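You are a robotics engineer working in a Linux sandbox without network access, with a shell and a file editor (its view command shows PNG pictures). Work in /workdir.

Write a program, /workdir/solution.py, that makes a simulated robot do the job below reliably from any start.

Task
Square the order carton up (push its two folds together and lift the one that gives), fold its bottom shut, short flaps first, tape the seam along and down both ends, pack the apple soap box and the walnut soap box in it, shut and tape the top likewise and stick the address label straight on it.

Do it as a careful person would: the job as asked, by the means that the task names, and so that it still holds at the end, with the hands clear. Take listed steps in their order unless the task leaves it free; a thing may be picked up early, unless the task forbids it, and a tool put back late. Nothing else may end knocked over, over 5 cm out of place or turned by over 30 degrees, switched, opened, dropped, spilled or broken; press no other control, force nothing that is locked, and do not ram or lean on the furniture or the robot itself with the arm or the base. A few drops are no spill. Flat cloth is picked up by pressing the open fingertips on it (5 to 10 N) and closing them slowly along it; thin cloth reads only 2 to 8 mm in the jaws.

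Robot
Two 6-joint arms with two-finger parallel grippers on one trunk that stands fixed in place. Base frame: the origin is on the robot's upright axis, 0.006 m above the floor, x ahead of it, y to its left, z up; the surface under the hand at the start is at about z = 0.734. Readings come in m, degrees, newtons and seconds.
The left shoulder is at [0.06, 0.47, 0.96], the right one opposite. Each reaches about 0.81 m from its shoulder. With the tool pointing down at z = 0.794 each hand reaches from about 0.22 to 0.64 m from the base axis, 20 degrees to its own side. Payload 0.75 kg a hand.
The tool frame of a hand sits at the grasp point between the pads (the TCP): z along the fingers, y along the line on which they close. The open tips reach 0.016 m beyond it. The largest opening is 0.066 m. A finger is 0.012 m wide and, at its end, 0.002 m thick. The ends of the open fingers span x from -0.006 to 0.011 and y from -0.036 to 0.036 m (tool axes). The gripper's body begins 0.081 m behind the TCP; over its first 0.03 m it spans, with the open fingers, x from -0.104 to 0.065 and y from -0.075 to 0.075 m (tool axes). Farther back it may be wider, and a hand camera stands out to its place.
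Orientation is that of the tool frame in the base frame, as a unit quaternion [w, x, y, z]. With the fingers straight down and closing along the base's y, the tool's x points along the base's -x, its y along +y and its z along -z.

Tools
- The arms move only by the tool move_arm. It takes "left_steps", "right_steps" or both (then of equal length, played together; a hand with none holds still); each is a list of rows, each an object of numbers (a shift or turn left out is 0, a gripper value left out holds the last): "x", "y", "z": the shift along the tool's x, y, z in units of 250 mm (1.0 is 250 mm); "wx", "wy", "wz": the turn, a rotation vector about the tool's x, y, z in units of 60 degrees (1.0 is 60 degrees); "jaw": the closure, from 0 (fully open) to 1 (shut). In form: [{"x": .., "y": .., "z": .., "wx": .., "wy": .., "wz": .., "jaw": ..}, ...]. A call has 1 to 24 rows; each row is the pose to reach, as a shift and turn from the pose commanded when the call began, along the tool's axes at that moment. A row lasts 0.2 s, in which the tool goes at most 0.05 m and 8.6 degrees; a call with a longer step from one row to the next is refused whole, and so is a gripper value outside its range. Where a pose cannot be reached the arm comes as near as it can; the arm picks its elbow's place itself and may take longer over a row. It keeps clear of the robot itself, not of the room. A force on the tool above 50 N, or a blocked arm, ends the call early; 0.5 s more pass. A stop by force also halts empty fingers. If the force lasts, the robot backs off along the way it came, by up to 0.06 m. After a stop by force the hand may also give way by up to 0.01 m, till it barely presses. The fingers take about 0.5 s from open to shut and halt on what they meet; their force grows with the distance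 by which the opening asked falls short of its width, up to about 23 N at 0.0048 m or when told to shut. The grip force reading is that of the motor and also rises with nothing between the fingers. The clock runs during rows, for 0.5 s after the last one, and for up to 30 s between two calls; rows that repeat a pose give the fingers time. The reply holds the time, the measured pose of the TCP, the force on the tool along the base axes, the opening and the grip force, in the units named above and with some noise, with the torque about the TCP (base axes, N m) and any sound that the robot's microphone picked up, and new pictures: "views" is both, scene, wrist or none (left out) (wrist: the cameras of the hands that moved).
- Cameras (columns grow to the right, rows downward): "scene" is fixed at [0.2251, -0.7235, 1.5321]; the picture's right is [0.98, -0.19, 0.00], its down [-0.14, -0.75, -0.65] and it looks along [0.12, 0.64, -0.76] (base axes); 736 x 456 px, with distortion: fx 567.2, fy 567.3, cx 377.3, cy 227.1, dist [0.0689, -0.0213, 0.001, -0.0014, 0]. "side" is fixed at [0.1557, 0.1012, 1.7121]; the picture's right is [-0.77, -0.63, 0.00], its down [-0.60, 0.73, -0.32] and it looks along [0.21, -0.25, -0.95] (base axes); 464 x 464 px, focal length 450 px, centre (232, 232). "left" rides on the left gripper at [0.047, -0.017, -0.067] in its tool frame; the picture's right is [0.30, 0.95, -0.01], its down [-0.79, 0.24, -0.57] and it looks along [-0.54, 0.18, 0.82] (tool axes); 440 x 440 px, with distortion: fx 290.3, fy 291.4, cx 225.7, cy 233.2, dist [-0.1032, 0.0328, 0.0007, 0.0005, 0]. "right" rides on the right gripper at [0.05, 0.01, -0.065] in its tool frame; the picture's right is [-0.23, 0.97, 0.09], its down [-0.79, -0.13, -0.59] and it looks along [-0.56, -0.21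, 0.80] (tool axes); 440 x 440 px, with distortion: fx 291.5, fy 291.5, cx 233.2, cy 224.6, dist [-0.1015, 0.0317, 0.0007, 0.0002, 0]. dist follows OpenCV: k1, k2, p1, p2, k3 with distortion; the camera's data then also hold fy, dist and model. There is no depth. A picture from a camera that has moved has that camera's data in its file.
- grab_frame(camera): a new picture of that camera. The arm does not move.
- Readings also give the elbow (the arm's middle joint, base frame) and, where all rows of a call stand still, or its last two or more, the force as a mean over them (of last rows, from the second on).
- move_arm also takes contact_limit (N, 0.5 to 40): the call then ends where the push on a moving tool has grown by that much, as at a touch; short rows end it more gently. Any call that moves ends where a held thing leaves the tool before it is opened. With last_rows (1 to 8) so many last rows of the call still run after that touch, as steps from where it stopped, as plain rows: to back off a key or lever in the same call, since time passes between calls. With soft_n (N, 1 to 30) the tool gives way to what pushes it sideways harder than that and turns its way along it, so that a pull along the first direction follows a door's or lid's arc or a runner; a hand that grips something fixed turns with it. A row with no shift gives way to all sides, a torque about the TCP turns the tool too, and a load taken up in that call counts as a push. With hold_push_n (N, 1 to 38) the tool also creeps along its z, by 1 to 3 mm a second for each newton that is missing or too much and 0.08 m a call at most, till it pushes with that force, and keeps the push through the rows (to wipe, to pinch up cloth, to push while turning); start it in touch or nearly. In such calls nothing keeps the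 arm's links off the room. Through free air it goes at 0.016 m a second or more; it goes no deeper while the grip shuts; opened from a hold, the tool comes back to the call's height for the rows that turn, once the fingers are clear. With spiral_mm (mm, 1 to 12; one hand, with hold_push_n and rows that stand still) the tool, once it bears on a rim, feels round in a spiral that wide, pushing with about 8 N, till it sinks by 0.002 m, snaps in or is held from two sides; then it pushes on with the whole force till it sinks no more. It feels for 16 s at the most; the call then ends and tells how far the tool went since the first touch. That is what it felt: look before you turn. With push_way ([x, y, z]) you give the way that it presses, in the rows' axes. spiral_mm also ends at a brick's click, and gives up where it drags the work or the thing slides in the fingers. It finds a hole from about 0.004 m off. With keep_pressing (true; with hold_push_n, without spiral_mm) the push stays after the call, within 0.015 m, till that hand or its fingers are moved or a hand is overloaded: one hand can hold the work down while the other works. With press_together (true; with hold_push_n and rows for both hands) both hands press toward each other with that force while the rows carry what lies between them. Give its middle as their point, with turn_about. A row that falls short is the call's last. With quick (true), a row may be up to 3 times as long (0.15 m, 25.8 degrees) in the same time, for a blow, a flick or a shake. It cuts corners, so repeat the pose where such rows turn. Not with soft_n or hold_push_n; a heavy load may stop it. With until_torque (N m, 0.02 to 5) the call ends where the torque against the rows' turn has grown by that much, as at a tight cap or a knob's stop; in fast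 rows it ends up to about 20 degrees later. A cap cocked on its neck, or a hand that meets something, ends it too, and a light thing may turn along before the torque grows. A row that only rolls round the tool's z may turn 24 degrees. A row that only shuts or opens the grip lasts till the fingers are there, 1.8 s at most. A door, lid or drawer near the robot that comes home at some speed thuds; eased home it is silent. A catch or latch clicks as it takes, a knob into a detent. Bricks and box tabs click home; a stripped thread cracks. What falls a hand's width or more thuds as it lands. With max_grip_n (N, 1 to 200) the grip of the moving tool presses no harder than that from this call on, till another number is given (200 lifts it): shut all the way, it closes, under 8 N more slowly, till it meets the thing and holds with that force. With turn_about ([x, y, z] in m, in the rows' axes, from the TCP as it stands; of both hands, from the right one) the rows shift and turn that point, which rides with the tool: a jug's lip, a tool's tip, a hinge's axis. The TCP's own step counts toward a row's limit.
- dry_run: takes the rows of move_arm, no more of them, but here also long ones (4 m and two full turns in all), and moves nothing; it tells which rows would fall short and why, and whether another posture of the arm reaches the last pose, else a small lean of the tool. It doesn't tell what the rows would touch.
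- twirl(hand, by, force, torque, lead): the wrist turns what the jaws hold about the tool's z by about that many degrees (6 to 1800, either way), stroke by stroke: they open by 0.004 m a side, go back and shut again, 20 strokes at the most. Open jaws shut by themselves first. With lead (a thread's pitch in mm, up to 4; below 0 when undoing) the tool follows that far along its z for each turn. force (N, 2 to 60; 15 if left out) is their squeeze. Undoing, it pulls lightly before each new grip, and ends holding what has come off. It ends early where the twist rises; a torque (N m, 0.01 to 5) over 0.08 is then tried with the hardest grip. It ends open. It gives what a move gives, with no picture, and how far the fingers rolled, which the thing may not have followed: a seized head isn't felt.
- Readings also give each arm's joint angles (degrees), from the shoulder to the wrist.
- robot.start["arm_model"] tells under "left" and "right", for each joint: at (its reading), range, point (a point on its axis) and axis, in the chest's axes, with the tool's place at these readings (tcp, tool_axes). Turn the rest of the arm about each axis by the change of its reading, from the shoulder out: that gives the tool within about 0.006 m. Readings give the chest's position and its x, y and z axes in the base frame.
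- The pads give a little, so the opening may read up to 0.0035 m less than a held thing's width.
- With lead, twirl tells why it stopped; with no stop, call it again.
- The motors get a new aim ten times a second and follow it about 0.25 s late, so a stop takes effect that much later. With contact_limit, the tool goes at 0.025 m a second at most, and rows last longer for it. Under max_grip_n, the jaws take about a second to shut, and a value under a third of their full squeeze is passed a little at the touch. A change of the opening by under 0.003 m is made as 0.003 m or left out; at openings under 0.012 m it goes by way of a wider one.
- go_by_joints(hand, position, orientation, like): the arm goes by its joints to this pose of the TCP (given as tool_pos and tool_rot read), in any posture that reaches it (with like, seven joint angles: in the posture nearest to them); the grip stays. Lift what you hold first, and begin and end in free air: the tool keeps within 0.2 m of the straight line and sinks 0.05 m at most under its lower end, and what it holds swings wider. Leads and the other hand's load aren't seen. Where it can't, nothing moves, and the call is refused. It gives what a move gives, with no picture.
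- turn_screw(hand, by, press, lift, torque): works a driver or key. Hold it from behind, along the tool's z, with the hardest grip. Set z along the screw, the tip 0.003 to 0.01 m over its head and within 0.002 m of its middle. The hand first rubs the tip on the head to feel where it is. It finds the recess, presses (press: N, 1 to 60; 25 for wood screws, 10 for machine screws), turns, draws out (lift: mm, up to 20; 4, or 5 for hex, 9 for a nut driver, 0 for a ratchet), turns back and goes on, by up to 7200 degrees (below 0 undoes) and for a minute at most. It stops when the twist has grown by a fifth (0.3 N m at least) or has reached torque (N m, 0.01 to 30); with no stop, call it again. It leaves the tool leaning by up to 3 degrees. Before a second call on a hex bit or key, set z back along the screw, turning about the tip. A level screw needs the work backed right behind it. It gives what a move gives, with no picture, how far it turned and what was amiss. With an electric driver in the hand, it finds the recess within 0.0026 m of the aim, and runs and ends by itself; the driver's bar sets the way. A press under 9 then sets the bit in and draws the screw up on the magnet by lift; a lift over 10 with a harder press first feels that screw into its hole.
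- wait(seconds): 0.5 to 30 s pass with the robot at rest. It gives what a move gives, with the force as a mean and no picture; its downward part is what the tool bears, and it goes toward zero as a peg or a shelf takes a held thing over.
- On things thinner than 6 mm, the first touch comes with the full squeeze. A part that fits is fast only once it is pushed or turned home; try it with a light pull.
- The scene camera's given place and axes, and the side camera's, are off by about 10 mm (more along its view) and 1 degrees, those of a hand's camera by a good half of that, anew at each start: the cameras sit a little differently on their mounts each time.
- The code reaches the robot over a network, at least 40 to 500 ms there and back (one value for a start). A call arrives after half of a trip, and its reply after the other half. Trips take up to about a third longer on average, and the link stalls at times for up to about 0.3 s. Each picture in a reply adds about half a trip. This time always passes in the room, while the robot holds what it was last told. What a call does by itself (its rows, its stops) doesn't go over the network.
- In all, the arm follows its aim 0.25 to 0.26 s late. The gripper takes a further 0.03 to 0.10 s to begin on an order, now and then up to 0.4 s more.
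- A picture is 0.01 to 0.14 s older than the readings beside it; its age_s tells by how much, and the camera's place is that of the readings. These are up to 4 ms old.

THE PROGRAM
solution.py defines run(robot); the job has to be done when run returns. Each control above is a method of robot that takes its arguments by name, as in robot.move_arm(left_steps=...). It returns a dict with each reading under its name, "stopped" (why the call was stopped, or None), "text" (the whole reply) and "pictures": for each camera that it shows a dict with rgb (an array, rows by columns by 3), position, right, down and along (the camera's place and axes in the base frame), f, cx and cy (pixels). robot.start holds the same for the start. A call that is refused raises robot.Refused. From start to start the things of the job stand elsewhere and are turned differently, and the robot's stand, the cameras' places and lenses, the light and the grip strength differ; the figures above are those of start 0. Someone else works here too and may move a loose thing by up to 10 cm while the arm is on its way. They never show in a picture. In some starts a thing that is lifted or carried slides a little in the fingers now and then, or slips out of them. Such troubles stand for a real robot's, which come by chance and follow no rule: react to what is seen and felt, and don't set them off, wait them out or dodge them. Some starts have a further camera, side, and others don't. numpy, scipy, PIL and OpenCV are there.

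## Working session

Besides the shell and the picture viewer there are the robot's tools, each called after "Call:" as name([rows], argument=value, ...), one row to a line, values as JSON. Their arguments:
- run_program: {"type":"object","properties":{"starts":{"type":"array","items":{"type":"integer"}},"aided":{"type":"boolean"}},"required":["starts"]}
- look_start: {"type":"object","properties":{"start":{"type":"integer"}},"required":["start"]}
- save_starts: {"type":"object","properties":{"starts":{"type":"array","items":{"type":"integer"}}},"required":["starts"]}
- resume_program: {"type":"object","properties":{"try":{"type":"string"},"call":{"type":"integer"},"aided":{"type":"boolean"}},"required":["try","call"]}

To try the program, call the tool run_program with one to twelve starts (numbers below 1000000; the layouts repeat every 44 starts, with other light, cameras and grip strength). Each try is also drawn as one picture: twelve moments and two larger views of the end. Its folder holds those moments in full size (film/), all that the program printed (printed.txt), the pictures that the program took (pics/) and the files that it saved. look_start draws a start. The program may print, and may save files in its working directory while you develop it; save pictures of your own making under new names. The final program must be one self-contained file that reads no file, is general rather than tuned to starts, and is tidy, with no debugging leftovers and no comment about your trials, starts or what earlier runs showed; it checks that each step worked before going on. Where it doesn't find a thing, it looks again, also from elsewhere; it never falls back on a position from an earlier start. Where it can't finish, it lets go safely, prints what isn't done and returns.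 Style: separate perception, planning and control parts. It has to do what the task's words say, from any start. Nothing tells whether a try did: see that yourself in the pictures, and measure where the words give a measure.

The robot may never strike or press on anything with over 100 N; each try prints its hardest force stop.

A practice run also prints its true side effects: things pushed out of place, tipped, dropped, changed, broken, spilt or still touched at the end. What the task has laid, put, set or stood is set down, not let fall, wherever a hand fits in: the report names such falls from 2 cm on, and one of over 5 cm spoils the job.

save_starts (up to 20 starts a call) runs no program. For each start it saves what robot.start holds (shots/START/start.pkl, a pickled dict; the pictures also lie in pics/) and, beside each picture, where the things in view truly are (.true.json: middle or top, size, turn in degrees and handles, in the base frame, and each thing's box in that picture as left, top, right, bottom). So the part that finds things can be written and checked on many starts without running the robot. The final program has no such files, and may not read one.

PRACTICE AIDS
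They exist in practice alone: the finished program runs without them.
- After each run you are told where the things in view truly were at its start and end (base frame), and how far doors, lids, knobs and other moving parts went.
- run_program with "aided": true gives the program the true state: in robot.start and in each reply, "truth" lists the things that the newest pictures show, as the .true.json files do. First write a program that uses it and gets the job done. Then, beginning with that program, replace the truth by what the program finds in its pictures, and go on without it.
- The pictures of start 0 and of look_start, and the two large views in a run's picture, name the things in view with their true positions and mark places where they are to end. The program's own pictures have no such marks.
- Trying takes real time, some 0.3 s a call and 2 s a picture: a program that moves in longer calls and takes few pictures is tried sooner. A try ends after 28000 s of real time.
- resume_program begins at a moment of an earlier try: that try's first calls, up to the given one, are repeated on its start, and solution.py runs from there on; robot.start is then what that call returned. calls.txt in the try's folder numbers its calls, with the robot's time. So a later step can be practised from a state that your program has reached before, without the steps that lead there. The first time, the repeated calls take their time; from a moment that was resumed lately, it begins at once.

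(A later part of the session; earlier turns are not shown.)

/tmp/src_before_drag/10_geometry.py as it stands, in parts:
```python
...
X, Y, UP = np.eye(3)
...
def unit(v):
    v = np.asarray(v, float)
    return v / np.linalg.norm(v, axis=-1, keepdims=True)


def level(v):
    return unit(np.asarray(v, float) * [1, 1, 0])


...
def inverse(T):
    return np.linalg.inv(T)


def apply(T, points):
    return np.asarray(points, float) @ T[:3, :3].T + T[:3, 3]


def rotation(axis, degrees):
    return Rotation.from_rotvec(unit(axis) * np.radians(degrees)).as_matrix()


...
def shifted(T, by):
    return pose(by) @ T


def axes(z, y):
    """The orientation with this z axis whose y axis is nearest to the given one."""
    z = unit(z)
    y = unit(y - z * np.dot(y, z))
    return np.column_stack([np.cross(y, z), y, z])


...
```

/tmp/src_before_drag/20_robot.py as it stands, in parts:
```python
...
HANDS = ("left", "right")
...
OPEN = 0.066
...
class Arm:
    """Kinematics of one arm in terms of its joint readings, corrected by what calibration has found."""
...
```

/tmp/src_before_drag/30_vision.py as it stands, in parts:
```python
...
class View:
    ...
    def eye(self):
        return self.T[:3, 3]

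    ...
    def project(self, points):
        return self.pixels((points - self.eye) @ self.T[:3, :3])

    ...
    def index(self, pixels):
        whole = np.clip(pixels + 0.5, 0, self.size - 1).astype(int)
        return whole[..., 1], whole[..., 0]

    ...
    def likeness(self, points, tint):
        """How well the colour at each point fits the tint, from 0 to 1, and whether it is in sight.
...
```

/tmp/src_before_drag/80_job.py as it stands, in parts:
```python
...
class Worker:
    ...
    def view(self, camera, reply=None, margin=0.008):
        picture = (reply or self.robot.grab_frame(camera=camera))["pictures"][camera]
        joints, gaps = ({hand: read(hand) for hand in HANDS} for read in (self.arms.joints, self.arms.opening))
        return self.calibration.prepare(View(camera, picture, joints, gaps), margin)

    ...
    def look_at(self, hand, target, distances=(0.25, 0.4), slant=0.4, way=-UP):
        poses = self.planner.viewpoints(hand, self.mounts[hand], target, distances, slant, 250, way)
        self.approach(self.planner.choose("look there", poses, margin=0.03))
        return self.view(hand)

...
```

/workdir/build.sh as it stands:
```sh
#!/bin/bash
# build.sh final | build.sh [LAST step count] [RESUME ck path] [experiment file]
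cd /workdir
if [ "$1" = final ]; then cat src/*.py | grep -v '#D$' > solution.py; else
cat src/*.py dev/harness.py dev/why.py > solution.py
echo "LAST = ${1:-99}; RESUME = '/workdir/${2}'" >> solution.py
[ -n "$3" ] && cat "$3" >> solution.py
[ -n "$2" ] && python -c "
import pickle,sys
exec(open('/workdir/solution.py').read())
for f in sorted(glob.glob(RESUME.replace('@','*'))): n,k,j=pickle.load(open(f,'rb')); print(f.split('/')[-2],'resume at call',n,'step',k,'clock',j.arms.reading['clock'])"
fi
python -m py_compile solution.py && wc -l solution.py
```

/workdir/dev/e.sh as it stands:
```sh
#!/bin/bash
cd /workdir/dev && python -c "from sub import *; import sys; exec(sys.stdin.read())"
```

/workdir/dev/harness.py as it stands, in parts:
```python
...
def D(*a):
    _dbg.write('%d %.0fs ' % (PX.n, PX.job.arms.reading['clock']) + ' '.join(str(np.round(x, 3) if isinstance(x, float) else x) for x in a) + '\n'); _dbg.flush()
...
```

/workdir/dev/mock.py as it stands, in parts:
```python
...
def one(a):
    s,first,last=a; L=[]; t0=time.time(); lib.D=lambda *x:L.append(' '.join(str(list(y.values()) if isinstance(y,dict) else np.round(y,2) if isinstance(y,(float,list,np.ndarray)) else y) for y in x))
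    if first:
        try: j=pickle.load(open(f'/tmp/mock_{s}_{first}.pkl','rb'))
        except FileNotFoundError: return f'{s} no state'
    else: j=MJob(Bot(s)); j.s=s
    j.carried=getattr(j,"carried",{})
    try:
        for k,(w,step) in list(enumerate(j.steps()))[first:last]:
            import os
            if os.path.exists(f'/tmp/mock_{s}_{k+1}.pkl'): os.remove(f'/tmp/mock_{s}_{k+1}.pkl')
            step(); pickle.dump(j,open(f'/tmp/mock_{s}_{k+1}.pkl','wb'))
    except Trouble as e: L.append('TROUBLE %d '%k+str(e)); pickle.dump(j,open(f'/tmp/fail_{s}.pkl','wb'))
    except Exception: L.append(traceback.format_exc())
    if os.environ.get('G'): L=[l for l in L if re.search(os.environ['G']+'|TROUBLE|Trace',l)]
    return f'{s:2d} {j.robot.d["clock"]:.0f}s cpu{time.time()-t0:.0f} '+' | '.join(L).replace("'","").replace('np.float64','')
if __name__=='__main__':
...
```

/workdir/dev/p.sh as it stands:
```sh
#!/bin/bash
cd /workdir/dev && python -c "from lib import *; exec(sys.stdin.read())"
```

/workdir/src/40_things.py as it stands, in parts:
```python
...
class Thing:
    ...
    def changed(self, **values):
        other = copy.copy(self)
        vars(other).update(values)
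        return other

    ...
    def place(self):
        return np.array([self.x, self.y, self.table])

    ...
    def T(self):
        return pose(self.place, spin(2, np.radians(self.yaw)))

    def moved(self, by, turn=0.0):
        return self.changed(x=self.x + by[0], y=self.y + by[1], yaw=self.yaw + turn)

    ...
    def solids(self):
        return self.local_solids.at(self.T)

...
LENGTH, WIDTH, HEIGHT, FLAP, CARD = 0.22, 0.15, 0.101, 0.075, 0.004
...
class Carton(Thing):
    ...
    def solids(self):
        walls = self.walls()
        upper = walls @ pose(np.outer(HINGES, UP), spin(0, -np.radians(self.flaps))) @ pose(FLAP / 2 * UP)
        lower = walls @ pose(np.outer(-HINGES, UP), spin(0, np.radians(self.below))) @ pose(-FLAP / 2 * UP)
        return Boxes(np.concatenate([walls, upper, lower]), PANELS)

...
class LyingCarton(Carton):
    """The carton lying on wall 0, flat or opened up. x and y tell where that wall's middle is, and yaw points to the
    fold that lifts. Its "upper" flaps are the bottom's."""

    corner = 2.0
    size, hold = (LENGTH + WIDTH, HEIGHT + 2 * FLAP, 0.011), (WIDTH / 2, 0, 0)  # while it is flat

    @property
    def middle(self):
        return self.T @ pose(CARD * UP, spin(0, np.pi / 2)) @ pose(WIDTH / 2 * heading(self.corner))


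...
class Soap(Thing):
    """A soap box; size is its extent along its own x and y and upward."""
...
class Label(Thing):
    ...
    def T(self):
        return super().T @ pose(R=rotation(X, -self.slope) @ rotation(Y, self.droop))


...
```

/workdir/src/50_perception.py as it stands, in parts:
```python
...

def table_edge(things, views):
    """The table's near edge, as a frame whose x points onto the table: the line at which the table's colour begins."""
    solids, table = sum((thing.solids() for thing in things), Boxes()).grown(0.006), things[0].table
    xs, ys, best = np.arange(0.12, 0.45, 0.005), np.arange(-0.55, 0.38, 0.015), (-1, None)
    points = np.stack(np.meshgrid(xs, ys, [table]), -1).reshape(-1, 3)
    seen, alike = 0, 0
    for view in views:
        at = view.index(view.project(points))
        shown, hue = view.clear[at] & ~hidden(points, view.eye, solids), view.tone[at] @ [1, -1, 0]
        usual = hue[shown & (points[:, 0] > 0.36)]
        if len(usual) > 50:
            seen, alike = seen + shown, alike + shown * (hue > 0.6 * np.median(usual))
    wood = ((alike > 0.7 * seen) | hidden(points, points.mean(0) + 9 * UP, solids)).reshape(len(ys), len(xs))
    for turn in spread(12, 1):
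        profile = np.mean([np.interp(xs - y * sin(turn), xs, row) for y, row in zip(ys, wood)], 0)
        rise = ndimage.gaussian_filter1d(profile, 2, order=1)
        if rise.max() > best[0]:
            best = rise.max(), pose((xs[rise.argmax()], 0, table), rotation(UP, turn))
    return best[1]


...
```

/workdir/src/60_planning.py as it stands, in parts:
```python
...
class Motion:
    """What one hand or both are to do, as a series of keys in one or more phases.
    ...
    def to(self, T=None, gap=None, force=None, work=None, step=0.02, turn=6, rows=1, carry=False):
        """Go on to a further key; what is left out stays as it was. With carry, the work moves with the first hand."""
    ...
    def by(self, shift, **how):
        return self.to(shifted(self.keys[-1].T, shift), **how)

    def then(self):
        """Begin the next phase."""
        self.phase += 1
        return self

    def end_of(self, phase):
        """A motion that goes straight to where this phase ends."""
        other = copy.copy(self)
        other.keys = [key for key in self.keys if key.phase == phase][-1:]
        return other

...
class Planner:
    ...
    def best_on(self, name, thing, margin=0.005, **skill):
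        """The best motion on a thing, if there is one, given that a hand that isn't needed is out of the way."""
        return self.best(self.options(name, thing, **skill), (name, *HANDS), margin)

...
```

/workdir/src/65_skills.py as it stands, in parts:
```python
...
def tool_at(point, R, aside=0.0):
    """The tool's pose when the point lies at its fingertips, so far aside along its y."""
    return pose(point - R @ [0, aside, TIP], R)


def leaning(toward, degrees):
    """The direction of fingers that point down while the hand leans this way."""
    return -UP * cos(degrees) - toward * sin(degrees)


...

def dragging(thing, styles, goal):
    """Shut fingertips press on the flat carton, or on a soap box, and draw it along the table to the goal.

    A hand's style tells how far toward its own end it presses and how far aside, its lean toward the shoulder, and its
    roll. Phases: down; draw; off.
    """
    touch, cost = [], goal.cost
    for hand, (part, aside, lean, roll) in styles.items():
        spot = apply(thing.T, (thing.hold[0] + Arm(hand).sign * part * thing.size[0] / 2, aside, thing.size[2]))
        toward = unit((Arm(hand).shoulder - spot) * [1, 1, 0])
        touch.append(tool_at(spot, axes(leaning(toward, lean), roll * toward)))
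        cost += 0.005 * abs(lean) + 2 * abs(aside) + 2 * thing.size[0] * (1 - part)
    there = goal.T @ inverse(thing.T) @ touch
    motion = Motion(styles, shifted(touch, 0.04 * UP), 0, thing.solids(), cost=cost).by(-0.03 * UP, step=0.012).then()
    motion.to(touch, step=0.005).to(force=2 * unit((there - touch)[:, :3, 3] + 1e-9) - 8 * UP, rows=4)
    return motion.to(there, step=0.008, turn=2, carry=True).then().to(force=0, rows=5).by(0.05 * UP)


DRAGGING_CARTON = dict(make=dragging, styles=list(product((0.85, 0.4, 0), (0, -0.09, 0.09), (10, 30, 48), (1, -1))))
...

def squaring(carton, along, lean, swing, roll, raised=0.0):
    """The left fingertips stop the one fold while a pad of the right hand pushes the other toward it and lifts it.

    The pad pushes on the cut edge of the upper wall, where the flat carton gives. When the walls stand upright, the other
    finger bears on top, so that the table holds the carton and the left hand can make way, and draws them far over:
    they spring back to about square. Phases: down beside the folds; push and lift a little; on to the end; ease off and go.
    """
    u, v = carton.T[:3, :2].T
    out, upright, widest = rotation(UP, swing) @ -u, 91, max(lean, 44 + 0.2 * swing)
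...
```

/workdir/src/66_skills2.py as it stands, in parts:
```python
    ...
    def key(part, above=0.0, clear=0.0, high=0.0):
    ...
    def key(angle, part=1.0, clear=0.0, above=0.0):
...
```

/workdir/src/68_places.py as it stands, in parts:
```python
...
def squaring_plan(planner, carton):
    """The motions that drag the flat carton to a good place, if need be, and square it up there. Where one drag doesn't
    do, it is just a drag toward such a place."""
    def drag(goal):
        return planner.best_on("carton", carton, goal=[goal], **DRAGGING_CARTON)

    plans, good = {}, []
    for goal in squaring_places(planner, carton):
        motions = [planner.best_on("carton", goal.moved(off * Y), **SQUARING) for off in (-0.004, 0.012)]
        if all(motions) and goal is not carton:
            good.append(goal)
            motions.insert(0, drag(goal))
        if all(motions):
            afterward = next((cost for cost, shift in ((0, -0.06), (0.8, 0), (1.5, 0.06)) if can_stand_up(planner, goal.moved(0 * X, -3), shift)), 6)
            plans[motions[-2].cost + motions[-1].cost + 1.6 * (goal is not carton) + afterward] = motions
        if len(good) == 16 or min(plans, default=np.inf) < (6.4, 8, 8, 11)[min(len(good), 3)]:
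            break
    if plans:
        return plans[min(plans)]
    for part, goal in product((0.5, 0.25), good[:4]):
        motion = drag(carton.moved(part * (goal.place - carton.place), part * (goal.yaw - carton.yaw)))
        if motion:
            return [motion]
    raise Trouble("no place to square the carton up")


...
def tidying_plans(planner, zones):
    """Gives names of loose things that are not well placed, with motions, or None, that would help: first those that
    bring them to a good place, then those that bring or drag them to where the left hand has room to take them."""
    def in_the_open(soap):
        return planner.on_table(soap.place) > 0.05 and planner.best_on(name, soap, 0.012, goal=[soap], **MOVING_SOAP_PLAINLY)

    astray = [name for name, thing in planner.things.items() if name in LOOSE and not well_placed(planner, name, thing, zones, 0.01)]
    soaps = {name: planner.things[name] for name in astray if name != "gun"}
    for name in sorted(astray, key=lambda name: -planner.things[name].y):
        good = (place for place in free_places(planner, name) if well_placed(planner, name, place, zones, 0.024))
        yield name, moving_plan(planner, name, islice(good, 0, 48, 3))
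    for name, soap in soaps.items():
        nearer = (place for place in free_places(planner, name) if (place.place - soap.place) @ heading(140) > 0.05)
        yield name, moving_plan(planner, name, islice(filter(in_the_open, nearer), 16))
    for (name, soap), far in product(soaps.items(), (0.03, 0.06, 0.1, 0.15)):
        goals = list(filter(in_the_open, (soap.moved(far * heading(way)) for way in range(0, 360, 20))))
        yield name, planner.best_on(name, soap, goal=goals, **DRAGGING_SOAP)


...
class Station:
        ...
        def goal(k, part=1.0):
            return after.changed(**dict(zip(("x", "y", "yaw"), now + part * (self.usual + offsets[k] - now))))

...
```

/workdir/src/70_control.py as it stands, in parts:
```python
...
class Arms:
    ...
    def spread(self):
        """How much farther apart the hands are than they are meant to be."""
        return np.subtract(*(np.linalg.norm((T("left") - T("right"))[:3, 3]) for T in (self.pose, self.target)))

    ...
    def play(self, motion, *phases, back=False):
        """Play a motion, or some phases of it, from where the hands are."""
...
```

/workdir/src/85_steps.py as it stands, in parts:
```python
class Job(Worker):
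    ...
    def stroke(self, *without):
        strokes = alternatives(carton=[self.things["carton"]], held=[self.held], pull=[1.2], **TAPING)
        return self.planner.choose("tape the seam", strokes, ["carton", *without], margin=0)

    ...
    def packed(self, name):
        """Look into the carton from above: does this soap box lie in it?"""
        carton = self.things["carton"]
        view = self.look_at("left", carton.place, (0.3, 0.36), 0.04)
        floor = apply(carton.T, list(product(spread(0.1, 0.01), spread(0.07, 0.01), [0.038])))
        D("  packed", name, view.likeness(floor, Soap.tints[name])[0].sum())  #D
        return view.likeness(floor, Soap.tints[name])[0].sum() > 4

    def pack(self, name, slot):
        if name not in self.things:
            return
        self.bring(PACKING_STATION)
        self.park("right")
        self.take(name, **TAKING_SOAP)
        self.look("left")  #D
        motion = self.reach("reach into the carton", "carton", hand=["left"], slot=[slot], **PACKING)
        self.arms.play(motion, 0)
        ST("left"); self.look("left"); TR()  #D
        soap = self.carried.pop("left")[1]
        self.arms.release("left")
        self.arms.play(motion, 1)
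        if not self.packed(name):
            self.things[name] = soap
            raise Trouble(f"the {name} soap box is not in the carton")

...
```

```bash
cd /workdir && cp -r src /tmp/src_ctx13 && dev/e.sh <<'EOF'
sub(50,'''def table_edge(things, views):''','''def lies_in(carton, tint, view):
    """Does a view from above show this tint on the carton's floor, in places that differ in hue from the card?"""
    floor = apply(carton.T, list(product(spread(0.1, 0.004), spread(0.072, 0.004), [0.038])))
    tones, (alike, _) = view.tone[view.index(view.project(floor))], view.likeness(floor, tint)
    off_hue = tones @ unit(np.cross([1, 1, 1], np.median(tones, 0)))
    D("  packed", alike[abs(off_hue) > 0.075].sum())  #D
    return alike[abs(off_hue) > 0.075].sum() > 20


def table_edge(things, views):''')
cut(85,'''        view = self.look_at("left", carton.place, (0.3, 0.36), 0.04)''','''    def pack(self, name, slot):''','''        return lies_in(carton, Soap.tints[name], self.look_at("left", carton.place, (0.3, 0.36), 0.04))

''')

cut(65,'def dragging(thing, styles, goal):','def squaring(','''def dragging(soap, hand, lean, roll, goal):
    """Shut fingertips press on a soap box and draw it along the table to the goal. Phases: down; draw; off."""
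    spot = soap.place + soap.size[2] * UP
    toward = level(Arm(hand).shoulder - spot)
    touch = tool_at(spot, axes(leaning(toward, lean), roll * toward))
    motion = Motion(hand, shifted(touch, 0.04 * UP), 0, soap.solids(), cost=goal.cost + 0.005 * abs(lean)).by(-0.03 * UP, step=0.012).then()
    motion.to(touch, step=0.005).to(force=2 * unit(goal.place - soap.place) - 8 * UP, rows=4)
    return motion.by(goal.place - soap.place, step=0.008, carry=True).then().to(force=0, rows=5).by(0.05 * UP)


DRAGGING = dict(make=dragging, hand=HANDS, lean=(-25, 0, 25, 48), roll=(1, -1))


def sliding(carton, styles, along, goal):
    """The outer pads take the flat carton between them by its folds, and slide it to the goal.

    A hand's style is its lean outward, its tilt along the fold, which lets the fingertip glide on the table, and its roll.
    Phases: down beside the folds; slide; off.
    """
    touch, outward, downward, cost = [], [], [], goal.cost + 3 * abs(along)
    for hand, (lean, tilt, roll) in styles.items():
        end, height, press, price = (-LENGTH / 2, 0.002, 3, 0.01) if hand == "left" else (LENGTH / 2 + WIDTH, 0.007, 0, 0.06)
        out = Arm(hand).sign * carton.T[:3, 0]
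        R = axes(leaning(out, lean), roll * out) @ rotation(Y, roll * Arm(hand).sign * tilt)
        touch.append(tool_at(apply(carton.T, (end, along, height)), R, roll * OPEN / 2))
        outward.append(out)
        downward.append(-press * UP)
        cost += price * (lean - 16) + 0.01 * (abs(tilt) - 24)
    outward = np.array(outward)
    motion = Motion(styles, shifted(touch, 0.012 * outward + 0.05 * UP), OPEN, carton.solids(), cost=cost).by(-0.045 * UP, step=0.01).then()
    motion.by(-0.005 * UP, force=downward, rows=3).to(touch, rows=4).to(force=downward - 6 * outward, rows=4)
    motion.to(goal.T @ inverse(carton.T) @ touch, step=0.006, turn=2, carry=True)
    return motion.then().to(force=0, rows=4).by(0.015 * outward + 0.003 * UP, rows=3).by(0.05 * UP)


SLIDING = dict(make=sliding, along=(0, -0.1, 0.1), styles=list(product((16, 30, 42), (-24, 24, -40), (1, -1))))


''')
sub(40,'''    size, hold = (LENGTH + WIDTH, HEIGHT + 2 * FLAP, 0.011), (WIDTH / 2, 0, 0)  # while it is flat
''','')
sub(68,'DRAGGING_SOAP','DRAGGING')
sub(68,'''    """The motions that drag the flat carton to a good place, if need be, and square it up there. Where one drag doesn't
    do, it is just a drag toward such a place."""
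    def drag(goal):
        return planner.best_on("carton", carton, goal=[goal], **DRAGGING_CARTON)''','''    """The motions that slide the flat carton to a good place, if need be, and square it up there. Where one slide
    doesn't do, it is just a slide toward such a place."""
    def slide(goal):
        return planner.best_on("carton", carton, goal=[goal], **SLIDING)''')
sub(68,'motions.insert(0, drag(goal))','motions.insert(0, slide(goal))')
sub(68,'motion = drag(carton.moved','motion = slide(carton.moved')
EOF
./build.sh >/dev/null; grep -n -i "drag" dev/mock*.py; dev/p.sh <<'EOF'
c=LyingCarton(0.4,-0.1,-90,0.734)
for h in HANDS:
  for roll in (1,-1):
    m=sliding(c,{h:(16,-24,roll)},0,c.moved((0.02,0))); print(h,roll,m.keys[0].T[0,:3,2].round(2), c.T[:3,1].round(2))
EOF
```

```text
left 1 [-0.41 -0.25 -0.88] [1. 0. 0.]
left -1 [-0.41 -0.25 -0.88] [1. 0. 0.]
right 1 [-0.41  0.25 -0.88] [1. 0. 0.]
right -1 [-0.41  0.25 -0.88] [1. 0. 0.]
```

```bash
cd /workdir && dev/e.sh <<'EOF'
sub(65,'(-24, 24, -40)','(-24, 24, 40)')
EOF
./build.sh >/dev/null; cd dev; time G="move the carton \{'along|plan" python mock.py 0 3 > /tmp/mock03.txt 2>&1; cut -c1-200 /tmp/mock03.txt | tail -130 | grep -v "plan" | sed 's/np.float64//g'
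```

```text
real	3m5.196s
user	6m4.825s
sys	0m0.736s
```

```bash
cd /workdir && sed -e 's/np.float64//g' -e 's/move the carton//g' -e "s/'styles': //g" -e "s/'along'://g" -e "s/'//g" /tmp/mock03.txt | sed -E 's/plan [^|]*\|//g' | cut -c1-230
```

```text
 0 191s cpu74   plan [3.19 3.42] [ 0.42 -0.22] -87.17
 1 88s cpu4 plan [2.55 2.38] [ 0.39 -0.25] -81.0
 2 84s cpu5 plan [2.05 2.25] [ 0.39 -0.09] -83.0
 3 105s cpu12  plan [2.3  2.65] [ 0.4  -0.08] -86.92
 4 120s cpu11  plan [2.46 3.48] [ 0.43 -0.1 ] -86.29
 5 139s cpu9  plan [1.53 1.69] [ 0.37 -0.1 ] -87.11
 6 108s cpu5 plan [2.5  3.25] [ 0.39 -0.12] -97.0
 7 115s cpu9  plan [2.22 4.04] [ 0.37 -0.16] -86.29
 8 101s cpu8  plan [1.49 1.5 ] [ 0.44 -0.06] -85.21
 9 113s cpu11  plan [1.83 2.18] [ 0.36 -0.14] -84.34
10 135s cpu10  plan [2.05 2.21] [ 0.37 -0.15] -79.35
11 95s cpu6 plan [2.58 3.82] [0.36 0.01] -84.0
12 104s cpu5 plan [2.9  2.54] [ 0.42 -0.26] -76.0
13 104s cpu5 plan [1.83 2.04] [ 0.42 -0.01] -93.0
14 140s cpu9  plan [1.77 1.77] [ 0.36 -0.15] -86.44
15 114s cpu5 plan [2.36 2.27] [ 0.42 -0.16] -99.0
16 101s cpu5 plan [2.25 2.17] [ 0.35 -0.18] -92.0
17 101s cpu5 plan [2.69 2.76] [ 0.43 -0.16] -93.0
18 169s cpu22   plan [2.1  2.72] [ 0.36 -0.16] -88.67
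19 168s cpu14   plan [2.09 2.62] [ 0.4  -0.12] -78.61
20 138s cpu9  plan [2.02 2.36] [ 0.36 -0.14] -86.04
21 98s cpu5 plan [2.26 2.19] [ 0.36 -0.15] -95.0
22 90s cpu4 plan [2.15 2.47] [ 0.41 -0.06] -82.0
23 107s cpu5 plan [2.44 2.65] [ 0.41 -0.19] -92.0
24 104s cpu6 plan [2.13 2.13] [ 0.35 -0.14] -89.0
25 101s cpu5 plan [2.38 2.77] [ 0.4  -0.09] -78.0
26 136s cpu8  plan [2.18 2.33] [ 0.4  -0.08] -78.0
27 106s cpu5 plan [1.85 2.07] [ 0.41 -0.13] -91.0
28 89s cpu5 plan [1.84 1.83] [ 0.39 -0.13] -87.0
29 121s cpu8  plan [2.18 2.9 ] [ 0.42 -0.1 ] -87.66
30 159s cpu12  plan [2.13 2.34] [ 0.42 -0.11] -85.59
31 118s cpu5 plan [2.49 2.33] [ 0.44 -0.23] -76.0
32 125s cpu9  plan [1.77 1.78] [ 0.38 -0.08] -78.62
33 88s cpu5 plan [1.94 1.93] [ 0.38 -0.1 ] -81.0
34 103s cpu6 plan [3.   2.95] [ 0.39 -0.14] -105.0
35 123s cpu10  plan [2.07 2.63] [ 0.36 -0.07] -86.35
36 129s cpu10  plan [1.6  1.68] [ 0.44 -0.08] -87.58
37 108s cpu5 plan [1.84 1.83] [ 0.4  -0.06] -81.0
38 85s cpu5 plan [1.89 1.89] [ 0.42 -0.1 ] -72.0
39 108s cpu5 plan [2.31 2.45] [ 0.44 -0.16] -74.0
```

```bash
cd /workdir && dev/e.sh <<'EOF'
cut(66,'''    motion.to(**key(0.005 - end, -0.002, 135, first, 0.5), rows=5)''','''    for part in np.arange(1, 9) / 8:''','''    motion.to(**key(-end, -0.008, 180, first), rows=4).to(**key(-end, -0.008, 120, first), rows=3)
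    motion.to(**key(0.005 - end, -0.007, 90, first), rows=3).to(**key(0.018 - end, -0.005, 90, first), rows=4).then()
    motion.to(**key(0.02 - end, 0, 90, first), rows=2).to(**key(0.022 - end, 0, 90, first, firm), rows=5)
    motion.to(**key(-0.02, 0, 90, 85, firm + 1), step=0.008).then()
''')
cut(66,'''    motion.to(**key(end, 0, 90, last, 2), rows=5)''','''    for slope in (35, 42, 49, 56):''','''    motion.to(**key(end, 0, 90, last, 2), rows=5).to(**key(end + 0.004, -0.003, 70, last), rows=4)
    motion.to(**key(end + 0.014, -0.006, 0, last), rows=5).to(**key(end + 0.014, 0.014, 0, last), rows=5).then()
    motion.to(**key(end + 0.012, 0.015, 0, last)).to(**key(end, 0.016, 0, last, 0.5), rows=4)
    motion.to(**key(end, 0.024, 0, last, firm), rows=6).to(**key(end, depth, 0, last, firm), step=0.006).then()
''')
sub(66,"depth = 0.045 if carton.below else 0.052","depth = 0.046 if carton.below else 0.054")
sub(66,"The arm is so soft that the roller would leap over the edges, were it not eased off there.","The roller would catch on the edges, and then leap, were it not led round them at a distance.")
sub(85,'''        """Play phases of the taping stroke, pulling harder where the roller falls behind."""''','''        """Play phases of the taping stroke. Where the roller falls behind, give it more room at an edge, or else pull harder."""''')
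sub(85,'''                self.arms.play(motion.end_of(phase) if attempt else motion, phase)''','''                self.arms.play(motion if not attempt or phase == 4 and caught else motion.end_of(phase), phase)''')
sub(85,'''            self.arms.heard = ""
            for attempt in range(5):''','''            self.arms.heard, caught = "", False
            for attempt in range(5):''')
sub(85,'''                stroke.choice["pull"] += min(100 * behind, 2)''','''                caught = behind > {1: 0.008, 2: np.inf, 3: 0.008, 4: 0.03}[phase]
                self.held.x -= 0.004 * caught
                stroke.choice["pull"] += 0.3 if caught else min(100 * behind, 1.5)''')
sub(85,'''                self.held = found.changed(tool=np.eye(4))''','''                self.held = found.changed(tool=np.eye(4), x=found.x - 0.003)  # it creeps out of the fingers a little''')
EOF
./build.sh 4 >/dev/null; grep -n "held" src/85_steps.py | head -20 | cut -c1-170
```

```text
6:    gun_home = held = None  # where the tape gun lay at first, and how it sits in the hand
178:        held, ahead = self.held.changed(tool=self.arms.pose("right")), seam_of(self.things["carton"])[1]
180:            views = [self.look_at("left", apply(held.T, Gun.roll), (0.25, 0.34), 0.15, unit(-ahead - 0.75 * held.T[:3, 2] - 0.7 * UP))] + self.look()
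181:            found = max((refine(other, views, (9, 6, 4, 2, 1.3, 1), y=0.005, aside=0.003) for other in turned(held.moved((0, 0), 14), 21, 7)),
183:            D("held", found.x, found.y, found.yaw, found.aside, [np.round(agreement(found, [v]), 2) for v in views], resemblance(found, views)); DRAW("held", views, f
186:                self.held = found.changed(tool=np.eye(4), x=found.x - 0.003)  # it creeps out of the fingers a little
187:                self.arms.load["right"] = self.held.solids()
192:        strokes = alternatives(carton=[self.things["carton"]], held=[self.held], pull=[1.2], **TAPING)
228:                before, wanted, now = (apply(T @ inverse(self.held.grip), Gun.roller) for T in (keys[-2].T[0], keys[-1].T[0], self.arms.pose("right")))
234:                self.held.x -= 0.004 * caught
275:        self.gun_home, self.held = self.gun_home or gun, HeldGun(np.degrees(np.arcsin(grip[0, 2])))
```

```bash
cd /workdir && ./build.sh
```

```text
2758 solution.py
```

Call:
run_program(starts=[44,62,63,80,53,48], aided=true)

```text
start 44: the program ran to its end; ended at 513 s after 250 calls; force stops 0; side effects: none; picture: runs/089_start44/film.png
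truly, at the start (base frame, m): order carton middle [0.43, -0.149, 0.736], turned -96.0 degrees; apple soap box middle [0.237, 0.041, 0.749], turned -89.0 degrees; order carton inside top [0.386, -0.144, 0.813], turned -96.0 degrees; walnut soap box middle [0.324, 0.032, 0.749], turned -99.0 degrees; address label middle [0.444, 0.044, 0.81], turned -102.0 degrees; order carton front bottom flap middle [0.342, -0.139, 0.736], turned to 0.0 degrees (shut 90.0, open 0.0); order carton left bottom flap middle [0.349, -0.105, 0.743], turned to 0.0 degrees (shut 90.0, open 0.0); order carton back bottom flap middle [0.325, -0.288, 0.745], turned to 0.0 degrees (shut 90.0, open 0.0); order carton left wall middle [0.434, -0.114, 0.743], turned to 2.0 degrees (shut 90.0, open 0.0); order carton back wall middle [0.413, -0.298, 0.745], turned to 178.0 degrees (shut 90.0, open 0.0); order carton right bottom flap middle [0.325, -0.323, 0.739], turned to -0.0 degrees (shut 90.0, open 0.0); order carton right wall middle [0.409, -0.333, 0.739], turned to 2.0 degrees (shut 90.0, open 0.0); order carton front top flap middle [0.518, -0.159, 0.736], turned to 0.0 degrees (shut 90.0, open 0.0); order carton left top flap middle [0.518, -0.124, 0.743], turned to 0.0 degrees (shut 90.0, open 0.0); order carton back top flap middle [0.501, -0.308, 0.745], turned to 0.0 degrees (shut 90.0, open 0.0); label feeder middle [0.47, 0.039, 0.772], turned -102.0 degrees
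truly, at the end (base frame, m): order carton middle [0.416, -0.208, 0.736], turned -88.0 degrees; apple soap box middle [0.527, 0.352, 0.749], turned -88.0 degrees; walnut soap box middle [0.33, 0.299, 0.749], turned -96.0 degrees; address label middle [0.444, 0.044, 0.81], turned -102.0 degrees; order carton right bottom flap middle [0.335, -0.325, 0.813], turned to 0.5 degrees (shut 90.0, open 0.0); red tape gun middle [0.383, -0.66, 0.763], turned -50.0 degrees; order carton right wall middle [0.42, -0.323, 0.813], turned to 87.6 degrees (shut 90.0, open 0.0); order carton back bottom flap middle [0.328, -0.216, 0.89], turned to -0.1 degrees (shut 90.0, open 0.0); order carton back wall middle [0.417, -0.214, 0.89], turned to 92.4 degrees (shut 90.0, open 0.0); order carton right top flap middle [0.504, -0.32, 0.813], turned to 0.0 degrees (shut 90.0, open 0.0); order carton front bottom flap middle [0.328, -0.21, 0.736], turned to 0.3 degrees (shut 90.0, open 0.0)
truly, parts that move: order carton front bottom flap turns from 90 (shut) to 0 (open) degrees: 0 at the start, -0.3 to 0.3 on the way, 0.3 at the end; order carton left bottom flap turns from 90 (shut) to 0 (open) degrees: 0 at the start, 0 to 0 on the way, 0 at the end; order carton back bottom flap turns from 90 (shut) to 0 (open) degrees: 0 at the start, -0.1 to 0 on the way, -0.1 at the end; order carton left wall turns from 90 (shut) to 0 (open) degrees: 2 at the start, 2 to 135 on the way, 87.6 at the end; order carton back wall turns from 90 (shut) to 0 (open) degrees: 178 at the start, 45 to 178 on the way, 92.4 at the end; order carton right bottom flap turns from 90 (shut) to 0 (open) degrees: -0 at the start, -0 to 0.5 on the way, 0.5 at the end; order carton right wall turns from 90 (shut)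 to 0 (open) degrees: 2 at the start, 2 to 135 on the way, 87.6 at the end; order carton front top flap turns from 90 (shut) to 0 (open) degrees: 0 at the start, 0 to 0.2 on the way, 0.2 at the end
step 3 Trouble('no place to work on the carton')
step 3 Trouble('no place to work on the carton')
FAILED in step 3 Trouble('no place to work on the carton')
clock 513 calls 250 cpu 123

start 62: the program ran to its end; ended at 381 s after 212 calls; force stops 3, the hardest at 54 N; side effects: none; picture: runs/089_start62/film.png
truly, at the start (base frame, m): order carton middle [0.282, -0.131, 0.742], turned -73.0 degrees; apple soap box middle [0.24, 0.169, 0.755], turned -157.0 degrees; order carton inside top [0.24, -0.144, 0.819], turned -73.0 degrees; walnut soap box middle [0.337, 0.15, 0.755], turned 108.0 degrees; address label middle [0.47, 0.073, 0.816], turned -66.0 degrees; order carton left wall middle [0.272, -0.098, 0.749], turned to 2.0 degrees (shut 90.0, open 0.0); order carton left top flap middle [0.353, -0.072, 0.749], turned to 0.0 degrees (shut 90.0, open 0.0); order carton front top flap middle [0.367, -0.104, 0.742], turned to 0.0 degrees (shut 90.0, open 0.0); label feeder middle [0.494, 0.083, 0.778], turned -66.0 degrees; order carton back wall middle [0.327, -0.274, 0.751], turned to 178.0 degrees (shut 90.0, open 0.0); order carton left bottom flap middle [0.191, -0.123, 0.749], turned to 0.0 degrees (shut 90.0, open 0.0); order carton back top flap middle [0.412, -0.248, 0.751], turned to 0.0 degrees (shut 90.0, open 0.0); order carton front bottom flap middle [0.198, -0.158, 0.742], turned to 0.0 degrees (shut 90.0, open 0.0); order carton back bottom flap middle [0.242, -0.301, 0.751], turned to 0.0 degrees (shut 90.0, open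 0.0); carton leaflet middle [0.691, -0.242, 0.873], turned -93.0 degrees
truly, at the end (base frame, m): apple soap box middle [0.326, 0.347, 0.755], turned -67.0 degrees; order carton inside top [0.296, -0.151, 0.819], turned -88.0 degrees; walnut soap box middle [0.526, 0.307, 0.755], turned 108.0 degrees; address label middle [0.47, 0.073, 0.816], turned -66.0 degrees; order carton left wall middle [0.34, -0.114, 0.749], turned to 2.0 degrees (shut 90.0, open 0.0); order carton back wall middle [0.347, -0.299, 0.751], turned to 178.0 degrees (shut 90.0, open 0.0); order carton left bottom flap middle [0.255, -0.117, 0.749], turned to 0.0 degrees (shut 90.0, open 0.0); order carton left top flap middle [0.424, -0.111, 0.749], turned to 0.0 degrees (shut 90.0, open 0.0); order carton front bottom flap middle [0.252, -0.153, 0.742], turned to 0.0 degrees (shut 90.0, open 0.0); order carton back bottom flap middle [0.258, -0.302, 0.751], turned to 0.0 degrees (shut 90.0, open 0.0); order carton back top flap middle [0.435, -0.296, 0.751], turned to 0.0 degrees (shut 90.0, open 0.0); order carton front top flap middle [0.43, -0.146, 0.742], turned to 0.0 degrees (shut 90.0, open 0.0); red tape gun middle [0.445, -0.558, 0.769], turned -16.0 degrees; label feeder middle [0.494, 0.083, 0.778], turned -66.0 degrees; carton leaflet middle [0.691, -0.242, 0.873], turned -93.0 degrees
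truly, parts that move: order carton left wall turns from 90 (shut) to 0 (open) degrees: 2 at the start, 2 to 2 on the way, 2 at the end; order carton left top flap turns from 90 (shut) to 0 (open) degrees: 0 at the start, 0 to 0 on the way, 0 at the end; order carton front top flap turns from 90 (shut) to 0 (open) degrees: 0 at the start, 0 to 0 on the way, 0 at the end; order carton back wall turns from 90 (shut) to 0 (open) degrees: 178 at the start, 178 to 178 on the way, 178 at the end; order carton left bottom flap turns from 90 (shut) to 0 (open) degrees: 0 at the start, 0 to 0 on the way, 0 at the end; order carton back top flap turns from 90 (shut) to 0 (open) degrees: 0 at the start, 0 to 0 on the way, 0 at the end; order carton front bottom flap turns from 90 (shut) to 0 (open) degrees: 0 at the start, 0 to 0 on the way, 0 at the end; order carton back bottom flap turns from 90 (shut) to 0 (open) degrees: 0 at the start, 0 to 0 on the way, 0 at the end
step 1 Trouble('stopped in row 11 (left hand): the force on the tool passed its limit at 50 N (the readings
step 1 Trouble('stopped in row 12 (left hand): the force on the tool passed its limit at 50 N (the readings
FAILED in step 1 Trouble('stopped in row 11 (left hand): the force on the tool passed its limit at 54 N (the readings are from after the stop); the commanded pose is n
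clock 381 calls 212 cpu 60

start 63: the program ran to its end; ended at 1204 s after 731 calls; force stops 0; side effects: none; picture: runs/089_start63/film.png
truly, at the start (base frame, m): order carton middle [0.421, -0.115, 0.733], turned -71.0 degrees; apple soap box middle [0.374, 0.269, 0.746], turned -87.0 degrees; order carton inside top [0.379, -0.13, 0.81], turned -71.0 degrees; walnut soap box middle [0.372, 0.069, 0.746], turned -80.0 degrees; address label middle [0.484, 0.128, 0.806], turned -99.0 degrees; order carton left bottom flap middle [0.329, -0.11, 0.739], turned to 0.0 degrees (shut 90.0, open 0.0); order carton left wall middle [0.409, -0.082, 0.739], turned to 2.0 degrees (shut 90.0, open 0.0); order carton front bottom flap middle [0.337, -0.145, 0.733], turned to 0.0 degrees (shut 90.0, open 0.0); order carton back wall middle [0.47, -0.257, 0.742], turned to 178.0 degrees (shut 90.0, open 0.0); order carton back bottom flap middle [0.387, -0.286, 0.742], turned to 0.0 degrees (shut 90.0, open 0.0); order carton left top flap middle [0.489, -0.054, 0.739], turned to 0.0 degrees (shut 90.0, open 0.0); order carton front top flap middle [0.504, -0.086, 0.733], turned to 0.0 degrees (shut 90.0, open 0.0); order carton right bottom flap middle [0.402, -0.318, 0.736], turned to -0.0 degrees (shut 90.0, open 0.0); order carton right wall middle [0.482, -0.29, 0.736], turned to 2.0 degrees (shut 90.0, open 0.0); order carton back top flap middle [0.554, -0.227, 0.742], turned to 0.0 degrees (shut 90.0, open 0.0); order carton right top flap middle [0.562, -0.262, 0.736], turned to -0.0 degrees (shut 90.0, open 0.0)
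truly, at the end (base frame, m): order carton middle [0.444, -0.032, 0.784], turned -44.0 degrees; address label middle [0.389, -0.088, 0.836], turned -133.0 degrees
truly, parts that move: order carton left bottom flap turns from 90 (shut) to 0 (open) degrees: 0 at the start, 0 to 155.6 on the way, 89.8 at the end; order carton left wall turns from 90 (shut) to 0 (open) degrees: 2 at the start, 2 to 135 on the way, 87.4 at the end; order carton front bottom flap turns from 90 (shut) to 0 (open) degrees: 0 at the start, 0 to 90.4 on the way, 90.1 at the end; order carton back wall turns from 90 (shut) to 0 (open) degrees: 178 at the start, 45 to 178 on the way, 92.6 at the end; order carton back bottom flap turns from 90 (shut) to 0 (open) degrees: 0 at the start, 0 to 90.4 on the way, 90 at the end; order carton left top flap turns from 90 (shut) to 0 (open) degrees: 0 at the start, 0 to 155.6 on the way, 91.9 at the end; order carton front top flap turns from 90 (shut) to 0 (open) degrees: 0 at the start, -1.1 to 90.4 on the way, 90.3 at the end; order carton right bottom flap turns from 90 (shut) to 0 (open) degrees: -0 at the start, -0 to 156.4 on the way, 89.7 at the end
clock 1204 calls 731 cpu 126

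start 80: the program ran to its end; ended at 1080 s after 631 calls; force stops 0; side effects: order label is still touched; picture: runs/089_start80/film.png
truly, at the start (base frame, m): order carton middle [0.471, -0.101, 0.744], turned -106.0 degrees; apple soap box middle [0.36, 0.147, 0.757], turned -54.0 degrees; order carton inside top [0.428, -0.089, 0.82], turned -106.0 degrees; walnut soap box middle [0.48, 0.194, 0.757], turned 95.0 degrees; address label middle [0.584, 0.181, 0.817], turned -89.0 degrees; order carton back bottom flap middle [0.345, -0.221, 0.753], turned to 0.0 degrees (shut 90.0, open 0.0); order carton back wall middle [0.431, -0.245, 0.753], turned to 178.0 degrees (shut 90.0, open 0.0); order carton front bottom flap middle [0.386, -0.077, 0.744], turned to 0.0 degrees (shut 90.0, open 0.0); order carton left bottom flap middle [0.399, -0.044, 0.75], turned to 0.0 degrees (shut 90.0, open 0.0); order carton left wall middle [0.481, -0.067, 0.75], turned to 2.0 degrees (shut 90.0, open 0.0); order carton back top flap middle [0.517, -0.269, 0.753], turned to 0.0 degrees (shut 90.0, open 0.0); label feeder middle [0.61, 0.182, 0.779], turned -89.0 degrees; order carton front top flap middle [0.557, -0.125, 0.744], turned to 0.0 degrees (shut 90.0, open 0.0); order carton left top flap middle [0.563, -0.09, 0.75], turned to 0.0 degrees (shut 90.0, open 0.0); red tape gun middle [0.493, -0.475, 0.771], turned -11.0 degrees
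truly, at the end (base frame, m): order carton middle [0.468, -0.045, 0.794], turned -44.0 degrees; address label middle [0.432, -0.117, 0.928], turned -135.0 degrees; order carton back top flap middle [0.388, -0.128, 0.844], turned to 91.1 degrees (shut 90.0, open 0.0); order carton front top flap middle [0.442, -0.072, 0.844], turned to 91.1 degrees (shut 90.0, open 0.0); order carton left top flap middle [0.361, -0.048, 0.833], turned to 102.6 degrees (shut 90.0, open 0.0); order carton right top flap middle [0.469, -0.151, 0.833], turned to 102.3 degrees (shut 90.0, open 0.0); order carton back wall middle [0.361, -0.155, 0.794], turned to 89.9 degrees (shut 90.0, open 0.0); order carton left wall middle [0.334, -0.022, 0.794], turned to 90.1 degrees (shut 90.0, open 0.0); order carton right wall middle [0.495, -0.178, 0.794], turned to 90.1 degrees (shut 90.0, open 0.0); label feeder middle [0.61, 0.182, 0.779], turned -89.0 degrees; carton leaflet middle [0.836, -0.173, 0.875], turned -89.0 degrees; red tape gun middle [0.508, -0.481, 0.771], turned -22.0 degrees
truly, parts that move: order carton back bottom flap turns from 90 (shut) to 0 (open) degrees: 0 at the start, 0 to 90.7 on the way, 90.2 at the end; order carton back wall turns from 90 (shut) to 0 (open) degrees: 178 at the start, 45 to 178 on the way, 89.9 at the end; order carton front bottom flap turns from 90 (shut) to 0 (open) degrees: 0 at the start, 0 to 90.8 on the way, 90.2 at the end; order carton left bottom flap turns from 90 (shut) to 0 (open) degrees: 0 at the start, 0 to 155.8 on the way, 89.9 at the end; order carton left wall turns from 90 (shut) to 0 (open) degrees: 2 at the start, 2 to 135 on the way, 90.1 at the end; order carton back top flap turns from 90 (shut) to 0 (open) degrees: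 0 at the start, -0.9 to 91.2 on the way, 91.1 at the end; order carton front top flap turns from 90 (shut) to 0 (open) degrees: 0 at the start, -1.5 to 91.1 on the way, 91.1 at the end; order carton left top flap turns from 90 (shut) to 0 (open) degrees: 0 at the start, 0 to 155.9 on the way, 102.6 at the end
FAILED in step 15 ValueError('zero-size array to reduction operation minimum which has no identity')
clock 1080 calls 631 cpu 127

start 53: the program ran to its end; ended at 310 s after 183 calls; force stops 3, the hardest at 52 N; side effects: none; picture: runs/089_start53/film.png
truly, at the start (base frame, m): order carton middle [0.3, -0.119, 0.746], turned -89.0 degrees; apple soap box middle [0.318, 0.194, 0.759], turned -1.0 degrees; order carton inside top [0.255, -0.119, 0.822], turned -89.0 degrees; walnut soap box middle [0.387, 0.096, 0.759], turned -13.0 degrees; address label middle [0.518, 0.086, 0.819], turned -118.0 degrees; order carton left wall middle [0.299, -0.083, 0.752], turned to 2.0 degrees (shut 90.0, open 0.0); order carton left top flap middle [0.384, -0.082, 0.752], turned to 0.0 degrees (shut 90.0, open 0.0); order carton front top flap middle [0.388, -0.117, 0.746], turned to 0.0 degrees (shut 90.0, open 0.0); order carton left bottom flap middle [0.214, -0.085, 0.752], turned to 0.0 degrees (shut 90.0, open 0.0); order carton front bottom flap middle [0.211, -0.12, 0.746], turned to 0.0 degrees (shut 90.0, open 0.0); order carton back wall middle [0.302, -0.268, 0.755], turned to 178.0 degrees (shut 90.0, open 0.0); order carton back top flap middle [0.391, -0.267, 0.755], turned to 0.0 degrees (shut 90.0, open 0.0); order carton back bottom flap middle [0.213, -0.27, 0.755], turned to 0.0 degrees (shut 90.0, open 0.0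); order carton right wall middle [0.303, -0.304, 0.748], turned to 2.0 degrees (shut 90.0, open 0.0); order carton right top flap middle [0.388, -0.302, 0.748], turned to -0.0 degrees (shut 90.0, open 0.0); order carton right bottom flap middle [0.218, -0.305, 0.748], turned to -0.0 degrees (shut 90.0, open 0.0)
truly, at the end (base frame, m): apple soap box middle [0.32, 0.312, 0.759], turned -2.0 degrees; order carton inside top [0.249, -0.11, 0.822], turned -87.0 degrees; walnut soap box middle [0.442, 0.311, 0.759], turned -13.0 degrees; address label middle [0.518, 0.086, 0.819], turned -118.0 degrees; order carton left top flap middle [0.377, -0.069, 0.752], turned to -0.0 degrees (shut 90.0, open 0.0); order carton back top flap middle [0.389, -0.254, 0.755], turned to 0.0 degrees (shut 90.0, open 0.0); order carton front top flap middle [0.383, -0.104, 0.746], turned to 0.0 degrees (shut 90.0, open 0.0); order carton right wall middle [0.302, -0.293, 0.748], turned to 2.0 degrees (shut 90.0, open 0.0); order carton left wall middle [0.292, -0.073, 0.752], turned to 2.0 degrees (shut 90.0, open 0.0); order carton back wall middle [0.301, -0.258, 0.755], turned to 178.0 degrees (shut 90.0, open 0.0); label feeder middle [0.541, 0.073, 0.781], turned -118.0 degrees; order carton right bottom flap middle [0.217, -0.297, 0.748], turned to -0.0 degrees (shut 90.0, open 0.0); order carton left bottom flap middle [0.208, -0.077, 0.752], turned to 0.0 degrees (shut 90.0, open 0.0); order carton back bottom flap middle [0.212, -0.262, 0.755], turned to 0.0 degrees (shut 90.0, open 0.0); order carton front bottom flap middle [0.205, -0.112, 0.746], turned to 0.0 degrees (shut 90.0, open 0.0); red tape gun middle [0.456, -0.584, 0.773], turned 21.0 degrees
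truly, parts that move: order carton left wall turns from 90 (shut) to 0 (open) degrees: 2 at the start, 2 to 2 on the way, 2 at the end; order carton left top flap turns from 90 (shut) to 0 (open) degrees: 0 at the start, 0 to 0 on the way, -0 at the end; order carton front top flap turns from 90 (shut) to 0 (open) degrees: 0 at the start, 0 to 0 on the way, 0 at the end; order carton left bottom flap turns from 90 (shut) to 0 (open) degrees: 0 at the start, 0 to 0 on the way, 0 at the end; order carton front bottom flap turns from 90 (shut) to 0 (open) degrees: 0 at the start, 0 to 0 on the way, 0 at the end; order carton back wall turns from 90 (shut) to 0 (open) degrees: 178 at the start, 178 to 178 on the way, 178 at the end; order carton back top flap turns from 90 (shut) to 0 (open) degrees: 0 at the start, 0 to 0 on the way, 0 at the end; order carton back bottom flap turns from 90 (shut) to 0 (open) degrees: 0 at the start, 0 to 0 on the way, 0 at the end
step 1 Trouble('stopped in row 12 (left hand): the force on the tool passed its limit at 51 N (the readings
step 1 Trouble('stopped in row 10 (left hand): the force on the tool passed its limit at 50 N (the readings
FAILED in step 1 Trouble('stopped in row 10 (left hand): the force on the tool passed its limit at 52 N (the readings are from after the stop); the commanded pose is n
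clock 310 calls 183 cpu 43

start 48: the program ran to its end; ended at 1261 s after 737 calls; force stops 0; side effects: none; picture: runs/089_start48/film.png
truly, at the start (base frame, m): apple soap box middle [0.364, 0.225, 0.756], turned -89.0 degrees; order carton inside top [0.4, -0.093, 0.82], turned -96.0 degrees; walnut soap box middle [0.363, 0.118, 0.756], turned -19.0 degrees; address label middle [0.542, 0.126, 0.816], turned -69.0 degrees; label feeder middle [0.566, 0.135, 0.779], turned -69.0 degrees; order carton left bottom flap middle [0.363, -0.054, 0.75], turned to 0.0 degrees (shut 90.0, open 0.0); order carton front bottom flap middle [0.356, -0.089, 0.743], turned to 0.0 degrees (shut 90.0, open 0.0); order carton back bottom flap middle [0.34, -0.238, 0.752], turned to 0.0 degrees (shut 90.0, open 0.0); order carton left wall middle [0.448, -0.063, 0.75], turned to 2.0 degrees (shut 90.0, open 0.0); order carton back wall middle [0.428, -0.247, 0.752], turned to 178.0 degrees (shut 90.0, open 0.0); order carton right bottom flap middle [0.34, -0.273, 0.746], turned to -0.0 degrees (shut 90.0, open 0.0); order carton right wall middle [0.424, -0.282, 0.746], turned to 2.0 degrees (shut 90.0, open 0.0); order carton left top flap middle [0.532, -0.072, 0.75], turned to 0.0 degrees (shut 90.0, open 0.0); order carton front top flap middle [0.532, -0.108, 0.743], turned to 0.0 degrees (shut 90.0, open 0.0); order carton back top flap middle [0.516, -0.257, 0.752], turned to 0.0 degrees (shut 90.0, open 0.0); order carton right top flap middle [0.509, -0.291, 0.746], turned to -0.0 degrees (shut 90.0, open 0.0)
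truly, at the end (base frame, m): order carton middle [0.435, -0.023, 0.794], turned -38.0 degrees; address label middle [0.387, -0.083, 0.846], turned -129.0 degrees; red tape gun middle [0.5, -0.517, 0.77], turned 5.0 degrees
truly, parts that move: order carton left bottom flap turns from 90 (shut) to 0 (open) degrees: 0 at the start, 0 to 156.3 on the way, 89.9 at the end; order carton front bottom flap turns from 90 (shut) to 0 (open) degrees: 0 at the start, 0 to 90.6 on the way, 90.2 at the end; order carton back bottom flap turns from 90 (shut) to 0 (open) degrees: 0 at the start, 0 to 90.5 on the way, 90.2 at the end; order carton left wall turns from 90 (shut) to 0 (open) degrees: 2 at the start, 2 to 135 on the way, 88.6 at the end; order carton back wall turns from 90 (shut) to 0 (open) degrees: 178 at the start, 45 to 178 on the way, 91.4 at the end; order carton right bottom flap turns from 90 (shut) to 0 (open) degrees: -0 at the start, -0 to 156 on the way, 89.9 at the end; order carton right wall turns from 90 (shut) to 0 (open) degrees: 2 at the start, 2 to 135 on the way, 88.6 at the end; order carton left top flap turns from 90 (shut) to 0 (open) degrees: 0 at the start, 0 to 155.4 on the way, 92.5 at the end
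step 8 Trouble('stopped in row 7 (left hand): the held thing left the tool; the commanded pose is now the m
step 8 Trouble('stopped in row 8 (left hand): the held thing left the tool; the commanded pose is now the m
clock 1261 calls 737 cpu 127
```

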